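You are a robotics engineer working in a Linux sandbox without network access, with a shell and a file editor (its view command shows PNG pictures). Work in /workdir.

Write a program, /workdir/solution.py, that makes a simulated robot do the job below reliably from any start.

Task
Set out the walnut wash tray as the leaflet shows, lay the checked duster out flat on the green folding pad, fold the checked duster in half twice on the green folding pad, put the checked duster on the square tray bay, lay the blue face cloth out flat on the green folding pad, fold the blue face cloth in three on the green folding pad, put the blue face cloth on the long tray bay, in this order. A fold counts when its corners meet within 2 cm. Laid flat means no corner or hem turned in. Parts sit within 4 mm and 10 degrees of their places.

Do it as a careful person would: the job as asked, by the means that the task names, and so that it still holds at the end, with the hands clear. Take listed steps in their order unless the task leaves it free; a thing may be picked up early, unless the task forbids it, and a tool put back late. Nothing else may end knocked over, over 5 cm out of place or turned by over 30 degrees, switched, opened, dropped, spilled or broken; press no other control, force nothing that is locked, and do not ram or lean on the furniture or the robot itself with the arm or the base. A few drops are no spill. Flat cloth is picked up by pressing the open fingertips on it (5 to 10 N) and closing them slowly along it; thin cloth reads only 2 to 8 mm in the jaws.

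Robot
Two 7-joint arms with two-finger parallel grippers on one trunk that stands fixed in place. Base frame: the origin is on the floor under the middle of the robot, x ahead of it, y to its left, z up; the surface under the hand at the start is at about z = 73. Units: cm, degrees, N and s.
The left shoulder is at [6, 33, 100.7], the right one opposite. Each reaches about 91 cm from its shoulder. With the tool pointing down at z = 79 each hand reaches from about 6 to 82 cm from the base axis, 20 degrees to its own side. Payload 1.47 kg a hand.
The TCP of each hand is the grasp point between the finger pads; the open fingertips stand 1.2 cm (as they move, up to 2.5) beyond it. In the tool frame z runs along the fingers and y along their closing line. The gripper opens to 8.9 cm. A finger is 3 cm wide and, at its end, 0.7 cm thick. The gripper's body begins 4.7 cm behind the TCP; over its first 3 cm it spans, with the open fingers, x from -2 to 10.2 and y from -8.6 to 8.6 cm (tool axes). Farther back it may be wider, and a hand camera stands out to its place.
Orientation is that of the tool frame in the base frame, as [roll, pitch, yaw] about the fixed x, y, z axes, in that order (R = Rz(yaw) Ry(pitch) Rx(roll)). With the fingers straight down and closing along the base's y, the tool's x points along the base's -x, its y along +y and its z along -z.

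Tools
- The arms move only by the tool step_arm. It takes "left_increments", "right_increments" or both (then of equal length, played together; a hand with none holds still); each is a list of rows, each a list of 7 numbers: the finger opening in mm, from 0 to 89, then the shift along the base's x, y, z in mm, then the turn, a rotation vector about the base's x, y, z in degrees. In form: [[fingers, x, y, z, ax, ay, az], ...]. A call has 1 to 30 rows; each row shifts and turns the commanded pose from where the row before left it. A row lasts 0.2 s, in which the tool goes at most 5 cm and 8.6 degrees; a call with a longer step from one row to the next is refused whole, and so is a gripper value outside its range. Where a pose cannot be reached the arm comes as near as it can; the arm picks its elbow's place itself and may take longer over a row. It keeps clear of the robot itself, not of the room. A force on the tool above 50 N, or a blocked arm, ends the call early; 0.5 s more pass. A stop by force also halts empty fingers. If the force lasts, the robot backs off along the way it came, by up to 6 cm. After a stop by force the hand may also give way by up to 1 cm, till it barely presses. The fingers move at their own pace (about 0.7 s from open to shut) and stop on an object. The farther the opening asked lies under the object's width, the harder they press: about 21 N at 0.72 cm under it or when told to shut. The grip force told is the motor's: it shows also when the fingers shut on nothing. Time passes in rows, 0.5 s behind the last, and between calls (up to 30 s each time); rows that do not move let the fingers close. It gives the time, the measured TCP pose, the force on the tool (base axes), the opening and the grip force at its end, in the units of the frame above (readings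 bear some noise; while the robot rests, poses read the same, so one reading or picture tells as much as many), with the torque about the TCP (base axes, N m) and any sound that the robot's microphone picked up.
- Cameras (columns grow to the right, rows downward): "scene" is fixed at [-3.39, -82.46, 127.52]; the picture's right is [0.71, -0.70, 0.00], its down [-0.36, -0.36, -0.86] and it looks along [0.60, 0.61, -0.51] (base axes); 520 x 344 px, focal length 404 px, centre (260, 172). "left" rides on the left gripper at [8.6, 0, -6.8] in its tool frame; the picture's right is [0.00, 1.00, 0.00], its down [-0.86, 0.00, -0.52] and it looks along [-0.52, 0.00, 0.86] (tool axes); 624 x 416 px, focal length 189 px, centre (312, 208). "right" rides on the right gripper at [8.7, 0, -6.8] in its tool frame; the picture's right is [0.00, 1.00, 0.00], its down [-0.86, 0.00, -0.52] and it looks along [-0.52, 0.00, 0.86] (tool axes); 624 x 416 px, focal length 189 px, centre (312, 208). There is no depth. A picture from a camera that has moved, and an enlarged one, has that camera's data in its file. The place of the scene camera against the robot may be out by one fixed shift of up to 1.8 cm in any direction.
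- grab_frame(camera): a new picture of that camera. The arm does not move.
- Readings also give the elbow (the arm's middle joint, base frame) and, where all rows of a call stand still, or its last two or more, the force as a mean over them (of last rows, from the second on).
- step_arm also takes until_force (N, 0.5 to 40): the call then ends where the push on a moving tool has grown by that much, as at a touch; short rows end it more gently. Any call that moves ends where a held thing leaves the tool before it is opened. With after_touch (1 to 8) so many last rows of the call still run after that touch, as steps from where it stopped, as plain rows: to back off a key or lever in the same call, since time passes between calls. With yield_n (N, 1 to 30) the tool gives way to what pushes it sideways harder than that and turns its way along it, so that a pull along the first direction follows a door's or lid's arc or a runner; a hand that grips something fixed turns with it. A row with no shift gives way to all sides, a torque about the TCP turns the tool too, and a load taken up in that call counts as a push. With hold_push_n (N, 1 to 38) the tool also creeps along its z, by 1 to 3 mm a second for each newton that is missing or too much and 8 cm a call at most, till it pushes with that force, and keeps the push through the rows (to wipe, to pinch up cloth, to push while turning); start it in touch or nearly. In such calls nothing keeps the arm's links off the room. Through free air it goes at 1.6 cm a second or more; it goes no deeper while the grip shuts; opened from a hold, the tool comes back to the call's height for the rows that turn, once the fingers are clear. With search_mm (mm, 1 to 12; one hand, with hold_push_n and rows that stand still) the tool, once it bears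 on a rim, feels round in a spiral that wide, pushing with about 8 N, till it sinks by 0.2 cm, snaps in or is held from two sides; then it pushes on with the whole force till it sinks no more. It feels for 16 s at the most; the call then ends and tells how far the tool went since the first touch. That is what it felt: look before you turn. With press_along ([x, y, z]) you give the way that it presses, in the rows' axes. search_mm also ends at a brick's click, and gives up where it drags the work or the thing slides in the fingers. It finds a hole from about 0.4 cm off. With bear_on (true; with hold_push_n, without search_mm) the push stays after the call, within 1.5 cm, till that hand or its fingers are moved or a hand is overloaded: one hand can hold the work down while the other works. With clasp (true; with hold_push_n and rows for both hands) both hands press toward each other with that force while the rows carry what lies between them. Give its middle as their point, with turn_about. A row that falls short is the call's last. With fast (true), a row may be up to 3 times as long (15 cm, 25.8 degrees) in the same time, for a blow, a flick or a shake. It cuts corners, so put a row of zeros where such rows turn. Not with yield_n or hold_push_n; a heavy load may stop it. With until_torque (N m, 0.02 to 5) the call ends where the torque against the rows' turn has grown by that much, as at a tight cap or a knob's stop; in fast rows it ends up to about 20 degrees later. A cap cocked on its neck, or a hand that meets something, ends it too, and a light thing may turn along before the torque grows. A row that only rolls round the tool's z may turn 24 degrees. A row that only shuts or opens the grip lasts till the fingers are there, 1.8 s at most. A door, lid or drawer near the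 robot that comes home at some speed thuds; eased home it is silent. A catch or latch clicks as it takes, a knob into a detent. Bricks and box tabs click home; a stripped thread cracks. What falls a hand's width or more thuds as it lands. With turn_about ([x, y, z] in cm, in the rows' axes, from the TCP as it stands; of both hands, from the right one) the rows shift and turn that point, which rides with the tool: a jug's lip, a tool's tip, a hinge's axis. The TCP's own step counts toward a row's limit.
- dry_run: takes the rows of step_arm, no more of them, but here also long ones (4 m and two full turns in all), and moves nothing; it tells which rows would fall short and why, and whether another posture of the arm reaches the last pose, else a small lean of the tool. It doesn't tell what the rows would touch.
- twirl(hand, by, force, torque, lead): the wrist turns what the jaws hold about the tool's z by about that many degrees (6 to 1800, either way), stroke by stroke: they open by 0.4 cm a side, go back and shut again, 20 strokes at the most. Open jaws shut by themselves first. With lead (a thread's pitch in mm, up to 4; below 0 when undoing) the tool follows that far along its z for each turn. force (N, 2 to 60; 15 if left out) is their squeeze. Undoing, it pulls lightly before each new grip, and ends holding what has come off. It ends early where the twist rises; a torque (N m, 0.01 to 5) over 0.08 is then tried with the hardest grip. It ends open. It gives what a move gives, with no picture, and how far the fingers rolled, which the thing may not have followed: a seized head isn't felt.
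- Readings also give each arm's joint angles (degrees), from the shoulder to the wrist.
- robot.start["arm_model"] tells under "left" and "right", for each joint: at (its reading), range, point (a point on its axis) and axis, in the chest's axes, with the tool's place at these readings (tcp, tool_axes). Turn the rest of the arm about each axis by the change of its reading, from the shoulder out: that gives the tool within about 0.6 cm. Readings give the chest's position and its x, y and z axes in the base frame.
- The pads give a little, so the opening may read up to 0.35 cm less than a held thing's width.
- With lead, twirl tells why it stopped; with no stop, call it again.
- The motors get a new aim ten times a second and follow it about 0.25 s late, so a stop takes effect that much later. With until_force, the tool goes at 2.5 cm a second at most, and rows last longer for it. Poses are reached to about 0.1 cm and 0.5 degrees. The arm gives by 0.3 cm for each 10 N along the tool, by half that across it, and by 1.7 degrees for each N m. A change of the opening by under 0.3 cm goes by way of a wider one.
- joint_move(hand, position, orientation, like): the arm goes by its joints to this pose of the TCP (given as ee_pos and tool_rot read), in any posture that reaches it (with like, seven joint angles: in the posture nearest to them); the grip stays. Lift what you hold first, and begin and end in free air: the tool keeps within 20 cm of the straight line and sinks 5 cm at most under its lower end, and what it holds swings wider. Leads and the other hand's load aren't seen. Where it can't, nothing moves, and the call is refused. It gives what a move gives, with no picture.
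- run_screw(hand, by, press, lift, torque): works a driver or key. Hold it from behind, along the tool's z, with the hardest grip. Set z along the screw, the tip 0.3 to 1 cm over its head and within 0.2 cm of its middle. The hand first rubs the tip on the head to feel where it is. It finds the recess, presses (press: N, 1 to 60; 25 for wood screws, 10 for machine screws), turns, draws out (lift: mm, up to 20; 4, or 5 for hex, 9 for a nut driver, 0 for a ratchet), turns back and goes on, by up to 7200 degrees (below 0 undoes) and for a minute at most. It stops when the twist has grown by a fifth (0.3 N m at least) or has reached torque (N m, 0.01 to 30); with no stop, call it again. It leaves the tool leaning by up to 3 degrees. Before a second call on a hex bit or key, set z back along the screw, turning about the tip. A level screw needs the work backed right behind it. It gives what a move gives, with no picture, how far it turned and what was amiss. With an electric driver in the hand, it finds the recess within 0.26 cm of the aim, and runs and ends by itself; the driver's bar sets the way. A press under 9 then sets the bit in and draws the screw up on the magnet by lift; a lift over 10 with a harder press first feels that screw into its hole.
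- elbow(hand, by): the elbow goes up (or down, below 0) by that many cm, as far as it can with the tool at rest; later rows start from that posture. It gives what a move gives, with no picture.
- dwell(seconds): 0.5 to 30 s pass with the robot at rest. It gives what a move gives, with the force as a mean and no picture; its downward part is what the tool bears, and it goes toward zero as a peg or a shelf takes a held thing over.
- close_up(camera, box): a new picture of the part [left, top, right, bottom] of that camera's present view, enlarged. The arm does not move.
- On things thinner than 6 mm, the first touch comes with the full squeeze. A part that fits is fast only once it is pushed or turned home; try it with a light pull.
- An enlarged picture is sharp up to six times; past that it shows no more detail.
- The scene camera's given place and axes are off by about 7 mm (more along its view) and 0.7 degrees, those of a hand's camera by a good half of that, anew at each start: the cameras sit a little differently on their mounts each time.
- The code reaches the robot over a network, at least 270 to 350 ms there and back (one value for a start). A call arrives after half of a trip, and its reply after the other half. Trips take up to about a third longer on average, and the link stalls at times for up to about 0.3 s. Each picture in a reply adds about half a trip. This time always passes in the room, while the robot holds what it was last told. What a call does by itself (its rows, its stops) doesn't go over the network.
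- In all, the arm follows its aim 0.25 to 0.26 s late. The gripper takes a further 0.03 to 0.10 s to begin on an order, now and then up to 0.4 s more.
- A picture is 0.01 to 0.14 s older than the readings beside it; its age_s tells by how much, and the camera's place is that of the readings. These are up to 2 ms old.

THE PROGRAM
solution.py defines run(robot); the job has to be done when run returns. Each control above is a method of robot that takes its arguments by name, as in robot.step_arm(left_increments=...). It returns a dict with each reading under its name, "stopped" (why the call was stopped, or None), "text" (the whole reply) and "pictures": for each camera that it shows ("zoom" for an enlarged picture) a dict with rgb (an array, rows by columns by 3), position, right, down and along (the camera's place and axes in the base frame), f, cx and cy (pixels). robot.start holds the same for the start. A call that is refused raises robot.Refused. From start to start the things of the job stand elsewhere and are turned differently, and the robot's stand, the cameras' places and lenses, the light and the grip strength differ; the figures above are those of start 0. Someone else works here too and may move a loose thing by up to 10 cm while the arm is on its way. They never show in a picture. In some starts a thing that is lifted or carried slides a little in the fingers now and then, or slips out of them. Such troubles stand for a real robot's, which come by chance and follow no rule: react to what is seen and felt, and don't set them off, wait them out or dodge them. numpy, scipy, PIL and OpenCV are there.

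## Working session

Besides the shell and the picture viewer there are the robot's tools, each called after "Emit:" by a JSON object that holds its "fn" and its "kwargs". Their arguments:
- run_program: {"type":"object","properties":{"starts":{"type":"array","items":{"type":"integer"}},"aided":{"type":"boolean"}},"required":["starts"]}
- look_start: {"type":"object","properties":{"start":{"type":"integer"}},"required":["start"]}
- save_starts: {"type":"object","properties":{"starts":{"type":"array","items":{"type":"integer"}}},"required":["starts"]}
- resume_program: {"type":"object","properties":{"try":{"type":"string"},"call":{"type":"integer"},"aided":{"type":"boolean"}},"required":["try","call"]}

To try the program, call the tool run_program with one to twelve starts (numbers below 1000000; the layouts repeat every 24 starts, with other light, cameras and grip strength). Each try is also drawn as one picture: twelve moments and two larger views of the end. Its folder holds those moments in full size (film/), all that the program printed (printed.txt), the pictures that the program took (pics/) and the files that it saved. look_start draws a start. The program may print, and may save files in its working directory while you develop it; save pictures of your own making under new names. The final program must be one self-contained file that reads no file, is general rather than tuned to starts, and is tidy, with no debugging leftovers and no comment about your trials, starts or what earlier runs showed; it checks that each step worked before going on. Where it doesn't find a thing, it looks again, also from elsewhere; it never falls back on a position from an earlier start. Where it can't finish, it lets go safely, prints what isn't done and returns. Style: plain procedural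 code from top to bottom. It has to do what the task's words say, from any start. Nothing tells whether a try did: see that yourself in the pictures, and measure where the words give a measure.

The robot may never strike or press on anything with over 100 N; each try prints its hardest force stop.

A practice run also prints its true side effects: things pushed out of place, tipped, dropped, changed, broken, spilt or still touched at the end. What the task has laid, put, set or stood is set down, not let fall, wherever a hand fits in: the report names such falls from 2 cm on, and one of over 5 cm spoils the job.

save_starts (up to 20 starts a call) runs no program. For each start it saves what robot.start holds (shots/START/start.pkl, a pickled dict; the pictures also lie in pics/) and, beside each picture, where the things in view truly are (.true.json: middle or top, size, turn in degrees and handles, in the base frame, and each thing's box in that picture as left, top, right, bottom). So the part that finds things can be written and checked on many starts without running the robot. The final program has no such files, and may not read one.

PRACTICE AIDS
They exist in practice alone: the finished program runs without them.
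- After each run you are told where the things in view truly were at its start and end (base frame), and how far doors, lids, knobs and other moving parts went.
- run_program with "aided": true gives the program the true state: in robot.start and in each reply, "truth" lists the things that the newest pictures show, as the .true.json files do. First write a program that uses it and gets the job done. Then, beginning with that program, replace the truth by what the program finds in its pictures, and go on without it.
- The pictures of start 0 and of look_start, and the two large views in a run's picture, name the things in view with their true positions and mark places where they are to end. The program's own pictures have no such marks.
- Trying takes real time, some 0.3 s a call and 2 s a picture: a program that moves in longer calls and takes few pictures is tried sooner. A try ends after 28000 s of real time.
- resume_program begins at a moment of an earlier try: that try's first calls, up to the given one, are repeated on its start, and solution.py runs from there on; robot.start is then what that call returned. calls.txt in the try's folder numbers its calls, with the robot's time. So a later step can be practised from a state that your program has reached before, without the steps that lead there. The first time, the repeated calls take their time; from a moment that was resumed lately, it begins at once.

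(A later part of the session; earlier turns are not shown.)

View /workdir/dev/m.png

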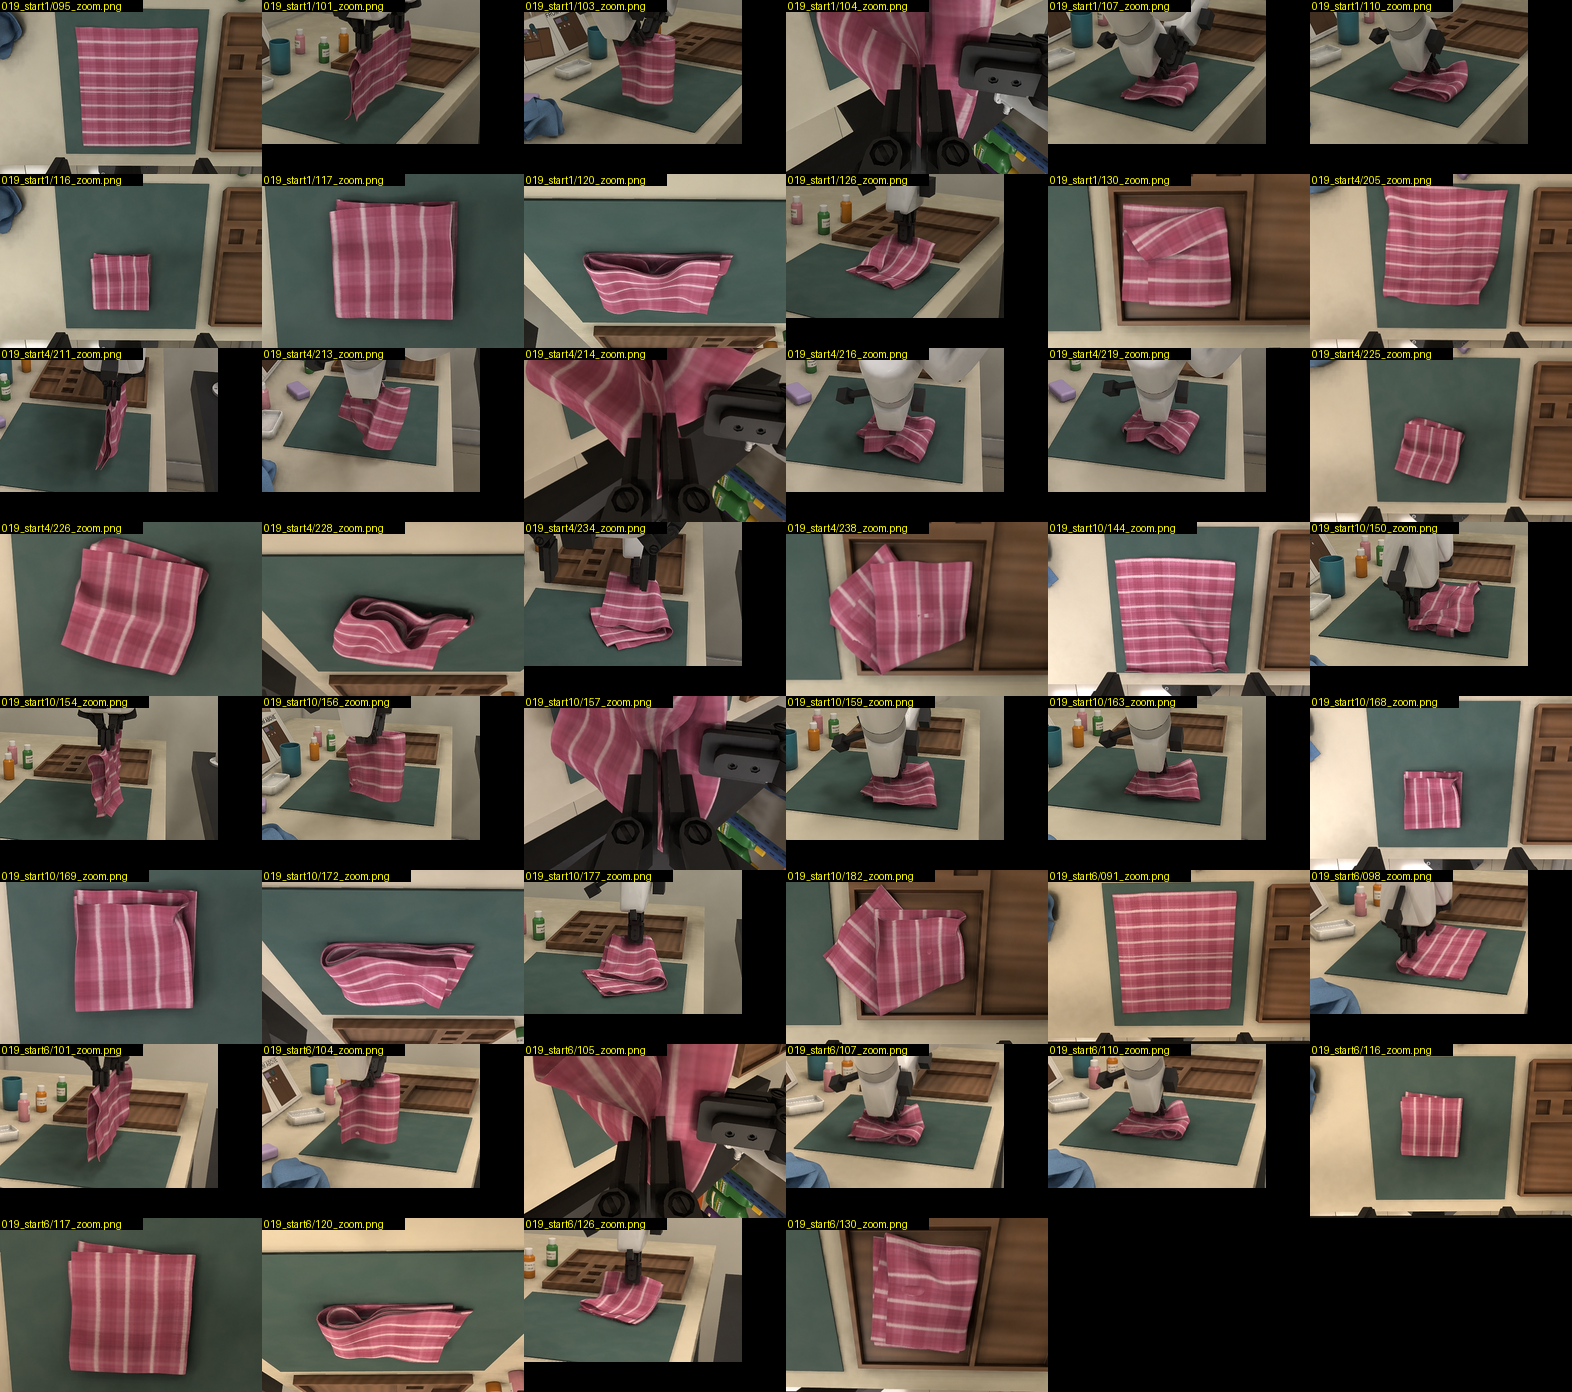

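```bash
cd /workdir; ls; wc -l src/*.py; cat src/a_base.py
```

```text
dev
pics
runs
shots
solution.py
src
src_v14
src_v15
src_v16
src_v17
src_v18
start0
   459 src/a_base.py
   556 src/b_tray.py
   725 src/c_cloth.py
   116 src/x_exp1.py
    39 src/x_exp2.py
    39 src/x_exp3.py
    48 src/x_exp4.py
    44 src/x_exp5.py
    54 src/x_exp6.py
     8 src/x_grip.py
    25 src/x_noise.py
    11 src/x_tray.py
  2124 total
import itertools
import math
import re
from collections import namedtuple
import time, pickle  # DEV

import cv2
import numpy as np
from scipy.ndimage import gaussian_filter1d, map_coordinates
from scipy.optimize import least_squares
from scipy.spatial.transform import Rotation

# Lengths are in cm, angles in degrees, jaw openings in mm.
HANDS = ('left', 'right')
SIDE = {'left': 1, 'right': -1}
OTHER = {'left': 'right', 'right': 'left'}
OUTWARD = {'left': 270, 'right': 90}        # yaw at which a hand's camera is on its outer side
FINGERS_DOWN = np.diag([-1.0, 1.0, -1.0])
CAMERA_PLACE = np.array([8.6, 0.0, -6.8])   # in the tool frame
TIP = 2.5                                   # the fingertips stand this far beyond the TCP
SHORTEST, LONGEST = 19.0, 62.5              # the arm's stretch from shoulder to wrist
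TABLE_Z = 73.0
PAD_Z = 73.3
PAD_HALF = 17.0
PAD_COLOUR = np.array([72.0, 88.0, 80.0])   # every picture is balanced so that the pad has this colour
UP = np.array([0.0, 0.0, 1.0])
AHEAD, LEFT = np.eye(2)

state = {}


class Trouble(Exception):
    """A step did not work."""


def log(*a):  # DEV
    open('log.txt', 'a').write(f"{state['reading']['clock']:.0f}s #{state['npic']} " + ' '.join(str(np.round(x, 2).tolist()) if isinstance(x, (np.ndarray, float)) else str(x) for x in a) + '\n')  # DEV
def tell(tag):  # DEV
    r = state['reading']; log(f"[{tag}] rt={time.time()-state['t0']:.0f} L{r['left_ee_pos']} w{r['left_width']} R{r['right_ee_pos']} w{r['right_width']}")  # DEV
def truth(name):  # DEV
    t = state.get('truth', {}).get(name); return np.array([*t['centre'], t['yaw'], t['tilt']]) if t and 'centre' in t else np.zeros(5)  # DEV
# ---------------------------------------------------------------- geometry

def unit(v):
    return np.asarray(v, float) / max(np.linalg.norm(v), 1e-9)


def norm(v):
    return float(np.linalg.norm(v))


def cross(a, b):
    return a[..., 0] * b[..., 1] - a[..., 1] * b[..., 0]


def left_of(v):
    return np.array([-v[1], v[0]])


def heading(v):
    return math.degrees(math.atan2(v[1], v[0]))


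def direction(angle):
    return np.array([math.cos(math.radians(angle)), math.sin(math.radians(angle))])


def at(xy, z):
    return np.array([xy[0], xy[1], z], float)


def nearest_turn(angle, to, period):
    return to + (angle - to + period / 2) % period - period / 2


# ---------------------------------------------------------------- moving the arms
# An attitude is (yaw, lean x, lean y): the tool is turned by the yaw, which is counted on
# through the wrist's range, and its fingertips are then swung towards the lean's direction.

def tool_axes(attitude):
    lean = Rotation.from_rotvec([attitude[2], -attitude[1], 0], degrees=True)
    return (lean * Rotation.from_euler('z', attitude[0], degrees=True)).as_matrix() @ FINGERS_DOWN


def keep(reply):
    if 'left_ee_pos' in reply:
        state['reading'] = reply
    state['replies'].append({k: v for k, v in reply.items() if k != 'pictures'})  # DEV
    state.setdefault('truth', {}).update({t['name']: t for t in reply.get('truth') or []})  # DEV
    state['npic'] += len(reply.get('pictures') or {})  # DEV
    return reply


def place(hand):
    return np.array(state['reading'][hand + '_ee_pos'], float)


def axes(hand):
    return Rotation.from_euler('xyz', state['reading'][hand + '_tool_rot'], degrees=True).as_matrix()


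def jaws(hand):
    return state['reading'][hand + '_width']


def bearing(hand, point):
    return heading(np.asarray(point)[:2] - state['shoulder'][hand][:2])


def attitude_of(hand):
    """The measured attitude, with the yaw that the wrist's last joint tells."""
    fingers = axes(hand)[:, 2]
    lean = unit(fingers[:2]) * math.degrees(math.acos(np.clip(-fingers[2], -1, 1)))
    turned = Rotation.from_rotvec([-lean[1], lean[0], 0], degrees=True).as_matrix() @ axes(hand) @ FINGERS_DOWN
    wrist = bearing(hand, place(hand)) + 180 + SIDE[hand] * state['reading'][hand + '_joint angles'][6]
    return np.array([nearest_turn(heading(turned[:, 0]), wrist, 360), *lean])


def begin(robot):
    state.clear()
    state.update(robot=robot, reading=robot.start)
    state.update(t0=time.time(), replies=[], npic=0); keep(robot.start)  # DEV
    model, chest = robot.start['arm_model'], np.array(robot.start['chest position'])
    state['shoulder'] = {hand: chest + model[hand]['point'][0] for hand in HANDS}
    state['attitude'] = {hand: attitude_of(hand) for hand in HANDS}
    state['grip'] = {hand: 89 for hand in HANDS}
    state['aim'] = {hand: place(hand) for hand in HANDS}
    state['mount'] = {hand: np.zeros(7) for hand in HANDS}
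    state['gain'] = {hand: np.ones(3) for hand in HANDS}


def stretch(hand, point, attitude):
    """How far the wrist is from the shoulder."""
    fingers = tool_axes(attitude)[:, 2]
    wrist = np.asarray(point) - 24.7 * fingers - state['shoulder'][hand]
    along = wrist @ fingers
    return math.hypot(along, norm(wrist - along * fingers) - 7.6)


def in_reach(hand, point, attitude):
    return SHORTEST < stretch(hand, point, attitude) < LONGEST


def in_range(hand, point, yaw):
    """Whether the wrist can be turned to the yaw there."""
    return abs(yaw - bearing(hand, point) - 180) < 165


def leaned_to_reach(hand, point, attitude):
    """The attitude, leaned away from the shoulder or towards it as far as the point needs."""
    away = np.r_[0, direction(bearing(hand, point))] * (1 if stretch(hand, point, attitude) > 40 else -1)
    for lean in range(0, 80, 2):
        if in_reach(hand, point, attitude + lean * away):
            return attitude + lean * away
    return attitude


def goal(point=None, yaw=None, lean=None, grip=None):
    """Where a hand is to go; what is left out stays as it is."""
    return point, yaw, lean, grip


def waypoints(legs, hands):
    """One pose and opening for each row. A leg maps hands to goals, and may give
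    'step' (cm a row), 'rows' (the least number) and 'ease' (the jaws move along with the rows)."""
    now = {h: np.r_[aim(h), state['attitude'][h], state['grip'][h]] for h in hands}
    points = []
    for leg in legs:
        ends, count = {}, leg.get('rows', 1)
        for h in hands:
            end = now[h].copy()
            for part, value in zip((slice(0, 3), 3, slice(4, 6), 6), leg.get(h, goal())):
                if value is not None:
                    end[part] = value
            end[3:6] = leaned_to_reach(h, end[:3], end[3:6])
            turn = norm(end[3:6] - now[h][3:6])
            count = max(count, math.ceil(norm(end[:3] - now[h][:3]) / leg.get('step', 4.5)), math.ceil(turn / 8))
            ends[h] = end
        for i in range(1, count + 1):
            points.append({h: now[h] + (ends[h] - now[h]) * i / count for h in hands})
            if not leg.get('ease'):
                for h in hands:
                    points[-1][h][6] = ends[h][6]
        now = ends
    return points


def aim(hand):
    """The commanded place, which the measured one scatters about by a millimetre."""
    off = state['aim'][hand] - place(hand)
    return place(hand) + 0.7 * off * (abs(off) < 0.25)


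def increments(points, hands):
    """The rows that lead through the waypoints, and the waypoint that each row belongs to."""
    now = {h: (aim(h), axes(h)) for h in hands}
    rows, owners = {h: [] for h in hands}, []
    for i, point in enumerate(points):
        steps = {}
        for h in hands:
            after = point[h][:3], tool_axes(point[h][3:6])
            turn = Rotation.from_matrix(after[1] @ now[h][1].T).as_rotvec(degrees=True)
            steps[h], now[h] = np.r_[10 * (after[0] - now[h][0]), turn], after
        parts = max(1, *(math.ceil(max(norm(s[:3]) / 49.5, norm(s[3:]) / 8.55)) for s in steps.values()))
        for h in hands:
            rows[h] += [[float(np.clip(point[h][6], 0, 89)), *(steps[h] / parts).tolist()]] * parts
        owners += [i] * parts
    return {h + '_increments': rows[h][:30] for h in hands}, owners[:31]


def move(*legs, **options):
    """Runs the legs. Returns True if a touch that was asked for ended them."""
    hands = [h for h in HANDS if any(h in leg for leg in legs)]
    points = waypoints(legs, hands)
    while points:
        rows, owners = increments(points, hands)
        reply = keep(state['robot'].step_arm(**rows, **options))
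        early = re.search(r'row (\d+)', reply['text'])
        done = min(int(early.group(1)) if early else 30, len(owners))
        last = points[owners[done - 1]]
        for h in hands:
            state['aim'][h], state['attitude'][h], state['grip'][h] = last[h][:3], last[h][3:6], last[h][6]
        stopped = reply['stopped']
        if early and not stopped: log('early', reply['text'][early.start():][:90].split('\n')[0])  # DEV
        if stopped and ('as was asked' in stopped or 'it sank' in stopped):
            return True
        if stopped and ('held' in state or 'left the tool' not in stopped):
            for h in hands:
                state['attitude'][h] = attitude_of(h)
            raise Trouble(stopped)
        points = points[owners[done - 1] + 1:] if early or done == len(owners) else points[owners[done]:]
    if 'hold_push_n' not in options:
        for h in hands:
            off = Rotation.from_matrix(axes(h) @ tool_axes(last[h][3:6]).T).magnitude()
            if norm(place(h) - last[h][:3]) > 2 or math.degrees(off) > 8:
                state['attitude'][h] = attitude_of(h)
                log('short', h, last[h], place(h), state['attitude'][h], state['reading'][h + '_joint angles'])  # DEV
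                raise Trouble('the %s hand did not get there' % h)
    return False


def tidy_posture(hand, slack=40):
    """Brings the elbow up over the line from shoulder to hand, if the arm can."""
    side, angle = SIDE[hand], bearing(hand, place(hand))
    joints = state['reading'][hand + '_joint angles']
    if abs(joints[2]) < slack and abs(joints[4]) < 90:
        return
    like = [-side * angle, 0, 0, 120, 0, 60, side * (state['attitude'][hand][0] - angle - 180)]
    try:
        keep(state['robot'].joint_move(hand=hand, position=place(hand).tolist(), like=[float(a) for a in like],
                                       orientation=list(state['reading'][hand + '_tool_rot'])))
    except state['robot'].Refused:
        return
    state['attitude'][hand] = attitude_of(hand)
    log('tidied', hand, joints, state['reading'][hand + '_joint angles'])  # DEV


def yaw_to_close_along(hand, point, closing, prefer):
    """The yaw, within the wrist's range, at which the jaws close along that direction."""
    middle = bearing(hand, point) + 180
    yaw = nearest_turn(heading(closing) + 90, prefer, 180)
    return yaw - 180 * np.sign(yaw - middle) if abs(yaw - middle) > 168 else yaw


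def park(hand):
    """A goal that keeps the hand high up and to its own side of the pad."""
    pad = state['pad']
    return goal([min(pad[0] - 5, 40), pad[1] + 33 * SIDE[hand], 104], OUTWARD[hand], (0, 0), 89)


# ---------------------------------------------------------------- cameras

def project(pic, points):
    d = np.asarray(points, float) - pic['position']
    depth = d @ pic['along']
    return np.stack([pic['cx'] + pic['f'] * (d @ pic['right']) / depth,
                     pic['cy'] + pic['f'] * (d @ pic['down']) / depth], -1)


def rays(pic, pixels):
    pixels = np.asarray(pixels, float)
    return pic['along'] + ((pixels[..., :1] - pic['cx']) * pic['right']
                           + (pixels[..., 1:] - pic['cy']) * pic['down']) / pic['f']


def on_plane(pic, pixels, z):
    d = rays(pic, pixels)
    return (pic['position'] + d * (z - pic['position'][2]) / d[..., 2:])[..., :2]


def triangulate(pics, pixels):
    a, b = np.zeros((3, 3)), np.zeros(3)
    for pic, pixel in zip(pics, pixels):
        d = unit(rays(pic, pixel))
        across = np.eye(3) - np.outer(d, d)
        a += across
        b += across @ pic['position']
    return np.linalg.solve(a, b)


def remounted(pic, mount):
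    """The picture with its camera shifted, turned and refocused by the mount's seven errors."""
    frame = np.stack([pic['right'], pic['down'], pic['along']], 1)
    right, down, along = (frame @ Rotation.from_rotvec(mount[3:6], degrees=True).as_matrix()).T
    return dict(pic, position=pic['position'] + frame @ mount[:3], right=right, down=down, along=along,
                f=pic['f'] * (1 + mount[6] / 100))


def develop(hand, pic):
    pic = dict(pic, **{key: np.array(pic[key], float) for key in ('position', 'right', 'down', 'along')})
    pic['rgb'] = (np.asarray(pic['rgb']) * state['gain'][hand]).astype(np.float32)
    return remounted(pic, state['mount'][hand])


def picture(hand):
    return develop(hand, keep(state['robot'].grab_frame(camera=hand))['pictures'][hand])


def close_up(hand, point, half):
    """An enlarged picture that takes in so many cm above and below the point."""
    frame = axes(hand)
    view = dict(position=place(hand) + frame @ CAMERA_PLACE, right=frame[:, 1], down=frame @ [-0.856, 0, -0.517],
                along=frame @ [-0.517, 0, 0.856], f=189.3, cx=312, cy=208)
    rows = min(half * view['f'] / ((np.asarray(point) - view['position']) @ view['along']), 207)
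    size = np.array([1.5 * rows, rows])
    middle = np.clip(project(view, point), size, [624, 416] - size)
    box = [int(v) for v in np.r_[middle - size, middle + size]]
    return develop(hand, keep(state['robot'].close_up(camera=hand, box=box))['pictures']['zoom'])


def viewpoint(point, height, yaw, tip=20):
    """A goal with the camera straight over the point; tip swings the fingers towards the camera's side."""
    lean = -tip * direction(yaw)
    return goal(np.asarray(point) + height * UP - tool_axes([yaw, *lean]) @ CAMERA_PLACE, yaw, lean, 89)


def sample(pic, image, points):
    """The image's values where the points appear; not a number outside the picture."""
    pixels = project(pic, points) - 0.5
    return map_coordinates(image, [pixels[..., 1], pixels[..., 0]], order=1, cval=np.nan)


def hues(pic, blur=0.8):
    """How much redder and how much bluer than green each pixel is (logarithms), and its green."""
    rgb = cv2.GaussianBlur(pic['rgb'], (0, 0), blur) + 2
    return np.log(rgb[..., 0] / rgb[..., 1]), np.log(rgb[..., 2] / rgb[..., 1]), rgb[..., 1]


def patches(mask, least):
    """The connected parts of the mask that have so many pixels, largest first."""
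    count, labels, stats, _ = cv2.connectedComponentsWithStats(mask.astype(np.uint8))
    order = 1 + np.argsort(-stats[1:, cv2.CC_STAT_AREA])
    return [labels == i for i in order if stats[i, cv2.CC_STAT_AREA] >= least]


def border(mask):
    lines = cv2.findContours(mask.astype(np.uint8), cv2.RETR_EXTERNAL, cv2.CHAIN_APPROX_NONE)[0]
    return max(lines, key=len)[:, 0] + 0.5


def all_pixels(pic):
    rows, columns = pic['rgb'].shape[:2]
    return np.stack(np.meshgrid(np.arange(columns), np.arange(rows)), -1) + 0.5


# ---------------------------------------------------------------- the pad, and the cameras' mounts

def rough_pad(pic):
    """Middle and turn of the dark green square in the picture, or None."""
    red, blue, green = hues(pic, 1.5)
    bright = (green > np.percentile(green, 70)) & (pic['rgb'].max(2) < 250)
    if not bright.any():
        return None
    red, blue, green = red - np.median(red[bright]), blue - np.median(blue[bright]), green / np.median(green[bright])
    for patch in patches((abs(red + 0.27) < 0.13) & (abs(blue - 0.05) < 0.1) & (green > 0.2) & (green < 0.7), 1500):
        middle, size, turn = cv2.minAreaRect(on_plane(pic, border(patch), PAD_Z).astype(np.float32))
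        if max(abs(size[0] - 2 * PAD_HALF), abs(size[1] - 2 * PAD_HALF)) < 4:
            return np.array([*middle, nearest_turn(turn, 0, 90)])
    return None


def pad_edges(pad):
    """Points along the pad's four edges, and their outward normals."""
    normals = np.repeat([direction(pad[2] + 90 * k) for k in range(4)], 40, 0)
    along = np.tile(np.linspace(-16, 16, 40), 4)[:, None]
    return pad[:2] + PAD_HALF * normals + along * normals[:, ::-1] * [-1, 1], normals


def pad_edge_pixels(pic, pad, reach):
    """Where the pad gives way to the table near each edge point, and at which points this is seen."""
    points, normals = pad_edges(pad)
    lines = points[:, None] + normals[:, None] * np.arange(-reach, reach, 0.04)[:, None]
    lines = np.dstack([lines, np.full(lines.shape[:2], PAD_Z)])
    red, green = sample(pic, pic['rgb'][..., 0], lines), sample(pic, pic['rgb'][..., 1], lines)
    inside, outside = red[:, :3].mean(1), red[:, -3:].mean(1)
    seen = np.nonzero((green[:, :3].mean(1) > 1.1 * inside) & (inside > 25) & (outside > 1.8 * inside)
                      & (green[:, -3:].mean(1) > 0.8 * outside))[0]
    half, red, pixels = (inside + outside)[seen] / 2, red[seen], project(pic, lines[seen])
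    row, i = np.arange(len(seen)), np.argmax(red > half[:, None], 1).clip(1)
    part = ((half - red[row, i - 1]) / np.maximum(red[row, i] - red[row, i - 1], 1e-3)).clip(0, 1)
    return pixels[row, i - 1] + (pixels[row, i] - pixels[row, i - 1]) * part[:, None], seen


def fit_mount(pics, pad):
    """The mount errors and the pad's place that best explain the pad's edges in the pictures."""
    fit = np.r_[np.zeros(7), pad, PAD_Z]
    for reach in (1.8, 0.9, 0.7):
        found = [pad_edge_pixels(remounted(pic, fit[:7]), fit[7:10], reach) for pic in pics]

        def misfit(x):
            points, normals = pad_edges(x[7:10])
            gaps = [((on_plane(remounted(pic, x[:7]), pixels, x[10]) - points[seen]) * normals[seen]).sum(1)
                    for pic, (pixels, seen) in zip(pics, found)]
            return np.r_[np.concatenate(gaps) / 0.03, x[:6] / 0.5, x[6] / 2, (x[10] - PAD_Z) / 0.1]

        result = least_squares(misfit, fit, loss='soft_l1')
        fit = result.x
    log('mount', fit, [len(s) for _, s in found], float(np.median(abs(result.fun)) * 0.03))  # DEV
    if min(len(seen) for _, seen in found) < 40 or np.median(abs(result.fun)) > 3:
        raise Trouble('the edges of the pad are not clear')
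    return fit[:7], fit[7:10]


def find_pad(hand):
    """Looks down on the table from several places until the pad shows."""
    for x, y in ((42, 0), (42, 15), (42, -15), (32, 0), (52, 0)):
        move({hand: viewpoint([x, y, PAD_Z], 38, OUTWARD[hand], 15)})
        pad = rough_pad(picture(hand))
        if pad is not None:
            return pad
    raise Trouble('the green pad was not found')


def calibrate(hand):
    """Balances the hand camera's colours on the pad, and finds its mount errors from three views of it."""
    pad, side, pics = state['pad'], SIDE[hand], []
    for shift, height, yaw, tip in (((0, 3 * side), 36, OUTWARD[hand], 15), ((8, 0), 25, 180, -5),
                                    ((0, -3 * side), 32, 360 - OUTWARD[hand], 30)):
        move({hand: viewpoint(at(pad[:2] + shift, PAD_Z), height, yaw, tip)})
        pics.append(picture(hand))
    grid = np.array([at(pad[:2] + [x, y], PAD_Z) for x in range(-10, 11, 2) for y in range(-10, 11, 2)])
    gain = PAD_COLOUR / [np.nanmedian(sample(pics[0], pics[0]['rgb'][..., k], grid)) for k in range(3)]
    pics = [dict(pic, rgb=(pic['rgb'] * gain).astype(np.float32)) for pic in pics]
    state['mount'][hand], state['pad'] = fit_mount(pics, pad)
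    state['gain'][hand] = gain


def get_ready():
    """Finds the pad and calibrates both hand cameras on it."""
    move({h: goal([38, 38 * SIDE[h], 104], lean=(0, 0), grip=89) for h in HANDS})
    move({h: goal(yaw=OUTWARD[h]) for h in HANDS})
    for hand in HANDS:
        tidy_posture(hand)
    state['pad'] = find_pad('left')
    for hand in HANDS:
        calibrate(hand)
        move({hand: park(hand)})
```

```bash
cd /workdir; sed -n 1,420p src/c_cloth.py
```

```text
# ---------------------------------------------------------------- seeing cloth

DUSTER, FACE_CLOTH = 'checked duster', 'blue face cloth'
CLOTH_SIZE = {DUSTER: 28.0, FACE_CLOTH: 26.0}
FLAT_SIDES = {DUSTER: (27.6, 27.8), FACE_CLOTH: (24.7, 25.7)}
CLOTH_Z = PAD_Z + 0.2
BITE = 3.2      # so much of a hem is taken between the jaws


def cloth_mask(pic, cloth, where=True):
    red, blue, green = hues(pic)
    if cloth == DUSTER:
        mask = (red > 0.12) & (blue > 0.02 - 0.25 * red) & (red > blue)
    else:
        mask = (blue > 0.1) & (red < -0.1) & (red > -0.4 - 2 * blue)
    mask &= (pic['rgb'].max(2) > 35) & where
    found = patches(cv2.morphologyEx(mask.astype(np.uint8), cv2.MORPH_CLOSE, np.ones((5, 5), np.uint8)), 150)
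    return found[0] if found else None


def outline(pic, cloth, z=CLOTH_Z):
    """The cloth's outline on the table, anticlockwise with a point every millimetre, or None."""
    ground = on_plane(pic, all_pixels(pic), z) - state['pad'][:2]
    mask = cloth_mask(pic, cloth, (abs(ground[..., 0] - 3) < 28) & (abs(ground[..., 1]) < 60))
    if mask is None:
        return None
    line = gaussian_filter1d(on_plane(pic, border(mask), z), 1.0, axis=0, mode='wrap')
    if cross(line, np.roll(line, -1, 0)).sum() < 0:
        line = line[::-1]
    line = np.vstack([line, line[:1]])
    run = np.r_[0, np.cumsum(np.linalg.norm(np.diff(line, axis=0), axis=1))]
    return np.stack([np.interp(np.arange(0, run[-1], 0.1), run, line[:, k]) for k in range(2)], 1)


def area(line):
    return cross(line, np.roll(line, -1, 0)).sum() / 2


def straight_line(points):
    """A point on the best line through the points, its direction, and their scatter about it."""
    middle = points.mean(0)
    _, spread, ways = np.linalg.svd(points - middle, full_matrices=False)
    return middle, ways[0], spread[1] / math.sqrt(len(points))


def corners(line):
    """The outline's convex corners, each with a 'flaw' that is small for a true corner of the cloth."""
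    count, found = len(line), []
    before, after = line - np.roll(line, 15, 0), np.roll(line, -15, 0) - line
    turn = np.degrees(np.arctan2(cross(before, after), (before * after).sum(1)))
    for i in np.nonzero(turn > 40)[0]:
        if turn[i] < turn[(i + np.arange(-15, 16)) % count].max():
            continue
        (m0, back, r0), (m1, on, r1) = [straight_line(line[(i + way * np.arange(5, 35)) % count]) for way in (-1, 1)]
        back, on = back * np.sign(back @ (m0 - line[i])), on * np.sign(on @ (m1 - line[i]))
        if abs(cross(back, on)) < 0.3:
            continue
        point = m0 + back * cross(m1 - m0, on) / cross(back, on)
        angle = math.degrees(math.acos(back @ on))
        flaw = abs(angle - 90) / 20 + max(r0, r1) / 0.12 + norm(point - line[i]) / 0.6
        found.append(dict(index=i, point=point, back=back, on=on, angle=angle, flaw=flaw))
    return found


def quadrangle(line):
    """The four corners, anticlockwise, in which the outline's straightened sides meet."""
    box = cv2.boxPoints(cv2.minAreaRect(line.astype(np.float32))).astype(float)
    if area(box) < 0:
        box = box[::-1]
    ends = [int(np.argmin(np.linalg.norm(line - corner, axis=1))) for corner in box]
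    sides = []
    for first, last in zip(ends, np.roll(ends, -1)):
        count = (last - first) % len(line)
        if count < 20:
            return box
        sides.append(straight_line(line[(first + np.arange(count // 10, count - count // 10)) % len(line)]))
    points = []
    for (m0, d0, _), (m1, d1, _) in zip(sides[-1:] + sides[:-1], sides):
        if abs(cross(d0, d1)) < 0.5:
            return box
        points.append(m0 + d0 * cross(m1 - m0, d1) / cross(d0, d1))
    return np.array(points)


def side_lengths(quad):
    return np.linalg.norm(np.roll(quad, -1, 0) - quad, axis=1)


def corner_gaps(line, quad):
    return np.array([np.linalg.norm(line - corner, axis=1).min() for corner in quad])


def hems(quad):
    """Each side's two ends and its outward normal."""
    return [(np.array([first, last]), -left_of(unit(last - first))) for first, last in zip(quad, np.roll(quad, -1, 0))]


def hem_facing(quad, way):
    return max(hems(quad), key=lambda hem: hem[1] @ way)


def depth_in(line, point):
    return cv2.pointPolygonTest(line.astype(np.float32), (float(point[0]), float(point[1])), True)


def work_place():
    return np.array([max(state['pad'][0], 42), state['pad'][1]])


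def look_at(cloth, point, z=CLOTH_Z, half=21):
    """Both hands draw back, and the cloth's outline is taken from over the point."""
    hand = 'left' if point[1] > state['pad'][1] - 15 else 'right'
    view = viewpoint(at(point - 2 * AHEAD, PAD_Z), 15 + 1.1 * half, 180)
    move({hand: goal(at(place(hand), view[0][2])), OTHER[hand]: park(OTHER[hand])}, {hand: view})
    for h in HANDS:
        tidy_posture(h, 80)
    line = outline(close_up(hand, at(point, PAD_Z), half), cloth, z)
    if line is not None:  # DEV
        q = quadrangle(line); p = state['pad'][:2]; log('LOOK area', round(area(line)), 'sides', side_lengths(q).round(1), 'gaps', corner_gaps(line, q).round(1), 'mid', (q.mean(0) - p).round(1), 'K', [(*(k['point'] - p).round().astype(int).tolist(), round(k['angle']), round(float(k['flaw']), 1)) for k in corners(line)])  # DEV
        t = state['truth'].get(cloth)  # DEV
        if t: log('TRUE', (np.array(t['corners']) - at(p, PAD_Z)).round(1), 'top', round(t['top_z'] - PAD_Z, 1))  # DEV
    return line


def find_cloth(cloth, shift=(0, 0)):
    """The cloth's outline from straight above. It is looked for first at the shift from the pad, then all over the table."""
    for shift in (shift, (2, 26), (16, 30), (0, 0), (-4, -32), (18, 0), (4, 48)):
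        point = state['pad'][:2] + shift
        for _ in range(3):
            line = look_at(cloth, point)
            if line is None or area(line) < 40:
                break
            if abs(line - point).max() < 19:
                return line
            point = (line.min(0) + line.max(0)) / 2
        else:
            return line
    raise Trouble('the %s was not found' % cloth)


# ---------------------------------------------------------------- handling cloth

def holds_cloth(*hands):
    return all(jaws(hand) > 0.07 for hand in hands)


def tips(hand, point, height, yaw, lean=(0, 0)):
    """A goal with the fingertips so high over the point. If the reach needs it, the hand leans across its closing line."""
    for extra in sorted(range(-56, 57, 2), key=abs) + [0]:
        attitude = np.r_[yaw, lean + extra * direction(yaw)]
        frame = tool_axes(attitude)
        tcp = at(point, PAD_Z + height + 1.5 * abs(frame[2, 0])) - TIP * frame[:, 2]
        if stretch(hand, tcp, attitude) < LONGEST:
            break
    return goal(tcp, yaw, attitude[1:])


def with_grip(goals, grip):
    return {hand: (*rest, grip) for hand, (*rest, _) in goals.items()}


def shifted(shift, hands=HANDS):
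    return {hand: goal(aim(hand) + shift) for hand in hands}


def approach(pose, opening):
    """Brings the fingertips just over the cloth. pose(height) gives the hands' goals. Of two hands, the left goes first."""
    above = with_grip(pose(7), opening)
    for hand in HANDS:
        if hand not in above and state['grip'][hand] > 5 and norm(place(hand) - park(hand)[0]) > 5:
            move({hand: park(hand)})
    if len(above) > 1 and abs(above['right'][1] - OUTWARD['right']) + abs(above['left'][1] - OUTWARD['left']) > 60:
        move({**above, 'right': goal([above['right'][0][0], *place('right')[1:]], min(above['right'][1], 270))})
    move(above, pose(0.7))


def pinch(pose, opening, outward=None, layers=1):
    """Presses the open fingertips on the cloth and closes them along it; a hand that catches nothing tries again.
    At a hem, whose outward normal is given for each hand, the inner finger stays where it is,
    and the outer one sweeps in once for each layer, since it may ride over those under the top one."""
    hands = list(pose(0))
    for wider, push in ((0, 7), (7, 9), (14, 9)):
        sweep = {h: at(outward[h] * (opening + wider) / 20, 0) if outward else 0 for h in hands}

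        def opened(height):
            return {h: (point + sweep[h], *rest) for h, (point, *rest) in pose(height).items() if h in hands}

        approach(opened, opening + wider)
        for layer in range(layers):
            if layer and min(jaws(h) for h in hands) > 0.275:
                break
            if layer:
                peek(hands)  # DEV
                move({**shifted(0.8 * UP, hands)}, {**with_grip(opened(0.9), opening + wider), 'rows': 5, 'ease': True})
            move({**shifted(0, hands), 'rows': 3}, {**{h: goal(aim(h) - sweep[h], grip=0) for h in hands}, 'rows': 9, 'ease': True},
                 {'rows': 1}, hold_push_n=push)
            tell('pinched')  # DEV
        hands = [h for h in hands if not holds_cloth(h)]
        if not hands:
            return
        log('MISS', hands)  # DEV
        move(shifted(2 * UP, hands))
    raise Trouble('the cloth was not caught')


def splay_for(span):
    """How far each of two hands has to lean outward when their fingertips are so close."""
    return 2.9 * (15 + 5 * any(flip % 360 for flip in state['flip'].values()) - span)


def abreast(middle, height, span, angle=90, lean=(0, 0), splay=0):
    """Goals for both hands side by side, the left hand at that angle from the right one; with no span, for the right alone."""
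    way, splay = direction(angle), max(splay, splay_for(span)) if span else 0
    return {h: tips(h, middle + SIDE[h] * span / 2 * way, height, OUTWARD[h] + angle - 90 + state['flip'][h],
                    np.asarray(lean) - SIDE[h] * splay * way) for h in (HANDS if span else ['right'])}


def stand_abreast(ends, prefer=90, flip=360):
    """The middle, span and angle for a hand at each end. A wrist that is short of range is turned on by the flip."""
    middle, span, angle = np.mean(ends, 0), norm(ends[1] - ends[0]), nearest_turn(heading(ends[1] - ends[0]), prefer, 180)
    state['flip'] = {}
    for h in HANDS:
        point, yaw = middle + SIDE[h] * span / 2 * direction(angle), OUTWARD[h] + angle - 90
        state['flip'][h] = next((-SIDE[h] * by for by in (0, flip) if in_range(h, point, yaw - SIDE[h] * by)), -SIDE[h] * 180)
    return middle, span, angle


def draw_down(pose, end, ahead, hang, drag=3):
    """Legs that lay hanging cloth down by drawing it along. pose(place, height) gives the hands' goals."""
    return [pose(end - (hang + drag + 2) * ahead, hang + 4), {**pose(end - (hang + drag) * ahead, hang + 0.5), 'step': 2.5},
            {**pose(end - 2 * ahead, 2.5), 'step': 3}]


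def let_go(hands, ahead, opening=45):
    """Opens the jaws while the hands go on a little, so that the rear fingers leave the cloth in place, and lifts them."""
    move({**with_grip(shifted(at(ahead * opening / 25, 0), hands), opening), 'rows': 5, 'ease': True},
         shifted(at(ahead * opening / 25, 9), hands))


def shake(hands):
    move(*[shifted(at(shift * AHEAD, 0), hands) for shift in (2.2, -2.2, 2.2, -2.2, 0)], {'rows': 5})


def shake_out(hand):
    """Jerks the hand up and down and to and fro, to loosen a tangle."""
    jerks = [(0, -100), (0, 100)] * 2 + [(60, 0), (-120, 0), (120, 0), (-120, 0), (60, 0)] + [(0, 0)] * 8
    keep(state['robot'].step_arm(fast=True, **{hand + '_increments': [[0, x, 0, z, 0, 0, 0] for x, z in jerks]}))


def draw_taut():
    """The hands go apart until the hem between them is straight. Returns the span at which to hold it."""
    if not holds_cloth(*HANDS):
        raise Trouble('a corner slipped')
    move({**{h: goal(place(h) + [0, 4 * SIDE[h], 0]) for h in HANDS}, 'rows': 13}, until_force=2.5)
    tell('taut')  # DEV
    return norm(place('left') - place('right')) - 0.6


def put_down_anyhow():
    """Lowers whatever cloth the hands hold onto the pad and lets go."""
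    holders = [h for h in HANDS if state['grip'][h] < 5 and holds_cloth(h)]
    free = [h for h in HANDS if h not in holders]
    if free:
        move({**{h: goal(grip=89 if place(h)[2] > 82 else 30) for h in free}, 'rows': 3},
             {h: goal(at(place(h), max(place(h)[2], 90))) for h in free}, {h: park(h) for h in free})
    if holders:
        middle, span = work_place(), 20 * (len(holders) - 1)
        move({h: goal(at(place(h), max(place(h)[2], 104))) for h in holders},
             *[{h: tips(h, middle + [x, SIDE[h] * span / 2], height, OUTWARD[h]) for h in holders} for x, height in ((-10, 28), (8, 3))])
        let_go(holders, AHEAD, 60)


# ---------------------------------------------------------------- laying cloth out flat

def hanging_place():
    return np.array([min(state['pad'][0] - 3, 42), state['pad'][1], 122.0])


def inward(hand, lean):
    return 0, -SIDE[hand] * lean


def pick_up_heap(line):
    """A hand takes the heap near its outermost lobe and holds it up over the pad. Returns that hand."""
    pad, hand = state['pad'][:2], 'left' if line[:, 1].mean() > state['pad'][1] - 15 else 'right'
    reach = np.linalg.norm(line - line.mean(0), axis=1) - 100 * (line[:, 0] < max(pad[0] - PAD_HALF, 27))
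    lobe = line[np.argmax(reach)]
    way = unit(line[np.linalg.norm(line - lobe, axis=1) < 6].mean(0) - lobe)
    spot = lobe + 4 * way
    yaw = yaw_to_close_along(hand, spot, left_of(way), 180 + 45 * SIDE[hand])
    pinch(lambda height: {hand: tips(hand, spot, height, yaw)}, 60)
    move({hand: goal(at(spot, 104))}, {hand: goal(hanging_place(), OUTWARD[hand], inward(hand, 35))})
    shake_out(hand)
    return hand


def lowest_pixel(pic, cloth):
    mask = cloth_mask(pic, cloth)
    if mask is None:
        raise Trouble('the hanging cloth is not seen')
    pixels = all_pixels(pic)[mask]
    ray = rays(pic, pixels)
    slope = ray[:, 2] / np.abs(ray[:, 1])
    return pixels[slope < slope.min() + 1.5 / pic['f']].mean(0)


def take_lowest_point(hand, cloth, deeper):
    """The hand takes the lowest point of the cloth that hangs from the other. Returns the hanging length."""
    side, top = SIDE[hand], place(OTHER[hand])
    attitude = OUTWARD[hand], inward(hand, 70)
    move({hand: goal([top[0], top[1] + 22 * side, 98], *attitude, 89)})
    pic = picture(hand)
    ray = rays(pic, lowest_pixel(pic, cloth))
    height = max(pic['position'][2] + ray[2] * (top[1] - pic['position'][1]) / ray[1] + 5.5, 91)
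    pics = []
    for shift in (-7, 7):
        move({hand: goal([top[0] + shift, top[1] + 15 * side, height])})
        pics.append(picture(hand))
    tip = triangulate(pics, [lowest_pixel(pic, cloth) for pic in pics])
    log('tip', tip, 'len', norm(tip - top))  # DEV
    if norm((tip - top)[:2]) > 16 or not 12 < top[2] - tip[2] < 42:
        raise Trouble('the lowest point of the cloth is not clear')
    fingers = axes(hand)[:, 2]
    spot = tip + (0.7 + 0.6 * deeper) * UP + (deeper - 0.5) * fingers
    move({hand: goal(spot - 8 * fingers, grip=80)}, {hand: goal(spot), 'step': 3}, {hand: goal(grip=0), 'rows': 5})
    tell('took')  # DEV
    return norm(tip - top)


def hand_over(hand):
    """The hand that holds the low end goes up, while the other comes down and lets go."""
    giver, start, top = OTHER[hand], place(hand), hanging_place()
    span, legs = 0.85 * norm(start - place(giver)), []
    for part, angle in ((0.5, 55), (1, 110)):
        point = start + (top - start) * part
        apart = span * np.array([0, SIDE[giver] * math.sin(math.radians(angle)), math.cos(math.radians(angle))])
        legs.append({hand: goal(point, lean=inward(hand, 70 - 35 * part)), 'step': 4,
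                     giver: goal(point + apart, lean=inward(giver, 35))})
    move(*legs)
    move({giver: goal(grip=70), 'rows': 3}, {giver: goal(place(giver) + [0, 6 * SIDE[giver], 2])})
    shake_out(hand)


def take_opposite_corners(cloth, holder):
    """The hands take the lowest point in turn, until the cloth hangs at the length of its diagonal."""
    hand, taken, missed = OTHER[holder], 0, 0
    while missed < 3:
        if not holds_cloth(OTHER[hand]):
            raise Trouble('the cloth is not in the jaws')
        length = take_lowest_point(hand, cloth, 1.5 * missed)
        if not holds_cloth(hand):
            missed += 1
            move({hand: goal(grip=89), 'rows': 3}, {hand: goal(place(hand) + [0, 9 * SIDE[hand], 2])})
            continue
        taken, missed = taken + 1, 0
        if (taken > 1 and length > 1.05 * CLOTH_SIZE[cloth]) or taken == 4:
            return
        hand_over(hand)
        hand = OTHER[hand]
    raise Trouble('no corner was caught')


def take_apex(cloth, span):
    """Lays the cloth as a triangle from its diagonal, and the right hand goes over to the apex. Returns the taut span."""
    pad, size = state['pad'][:2], CLOTH_SIZE[cloth]
    end = np.array([max(pad[0] - 12, 33), pad[1]])
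    move(*draw_down(lambda xy, height: abreast(xy, height, span, splay=20), end, -AHEAD, 0.6 * size, 4),
         {**abreast(end, 0.5, span, splay=20), 'step': 2})
    move({'right': goal(grip=40), 'rows': 3}, {'right': goal(place('right') + [0, -3, 8])})
    for inset, opening in ((2.0, 45), (2.8, 55), (3.5, 60)):
        move({'right': viewpoint(at(pad + [1, -6], PAD_Z), 32, OUTWARD['right'], 15)})
        line = outline(close_up('right', at(pad + [1, 0], PAD_Z), 20), cloth)
        found = [] if line is None else corners(line)
        log('apex', [(*(k['point'] - pad).round().astype(int).tolist(), round(k['angle']), round(float(k['flaw']), 1), round(norm(k['point'] - place('left')[:2]))) for k in found])  # DEV
        found = [k for k in found if norm(k['point'] - place('left')[:2]) > 0.6 * size]
        if not found or not holds_cloth('left'):
            raise Trouble('no corner shows')
        apex = max(found, key=lambda k: k['point'][0] - 2 * k['flaw'])
        spot = line[apex['index']] + inset * (apex['on'] + apex['back'])
        yaw = yaw_to_close_along('right', spot, apex['back'], 90)
        pinch(lambda height: {'right': tips('right', spot, height, yaw)}, opening)
        move(shifted(at(unit(place('left')[:2] - spot), 3), ['right']))
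        if jaws('right') > 0.12:
            break
        let_go(['right'], 0 * AHEAD)
    else:
        raise Trouble('the corner was not caught')
    span = norm(place('left') - place('right'))
    move(shifted(10 * UP), abreast(hanging_place()[:2], size + 6, span))
    return draw_taut()


def lay_from_hem(cloth, span, ahead):
    """Lays out the cloth that hangs from two neighbouring corners."""
    hang = CLOTH_SIZE[cloth] - BITE
    end = np.maximum(work_place() + ahead * (hang - CLOTH_SIZE[cloth] / 2 + 3), [29, -np.inf])
    move(abreast(hanging_place()[:2], hang + 7, span))
    shake(HANDS)
    if not holds_cloth(*HANDS):
        raise Trouble('a corner slipped')
    move(*draw_down(lambda xy, height: abreast(xy, height, span), end, ahead, hang), {**abreast(end, 0.5, span), 'step': 1})
    let_go(HANDS, ahead)
    return ahead


def lay_from_heap(cloth, line):
    """Finds two neighbouring corners of the heap and lays the cloth out from them. Returns the direction of laying."""
    state['flip'] = {hand: 0 for hand in HANDS}
    take_opposite_corners(cloth, pick_up_heap(line))
    low = min(HANDS, key=lambda h: place(h)[2])
    span, middle = norm(place('left') - place('right')), at(state['pad'][:2] + [4, 0], 105)
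    apart = span * np.array([0, 0.33 * SIDE[low], -0.3])
    move({low: goal(middle + apart, lean=inward(low, 50)), OTHER[low]: goal(middle - apart, lean=inward(OTHER[low], 30))})
    span = take_apex(cloth, span - 2)
    if span > 1.05 * CLOTH_SIZE[cloth]:
        span = take_apex(cloth, span)
    return lay_from_hem(cloth, span, AHEAD)
```

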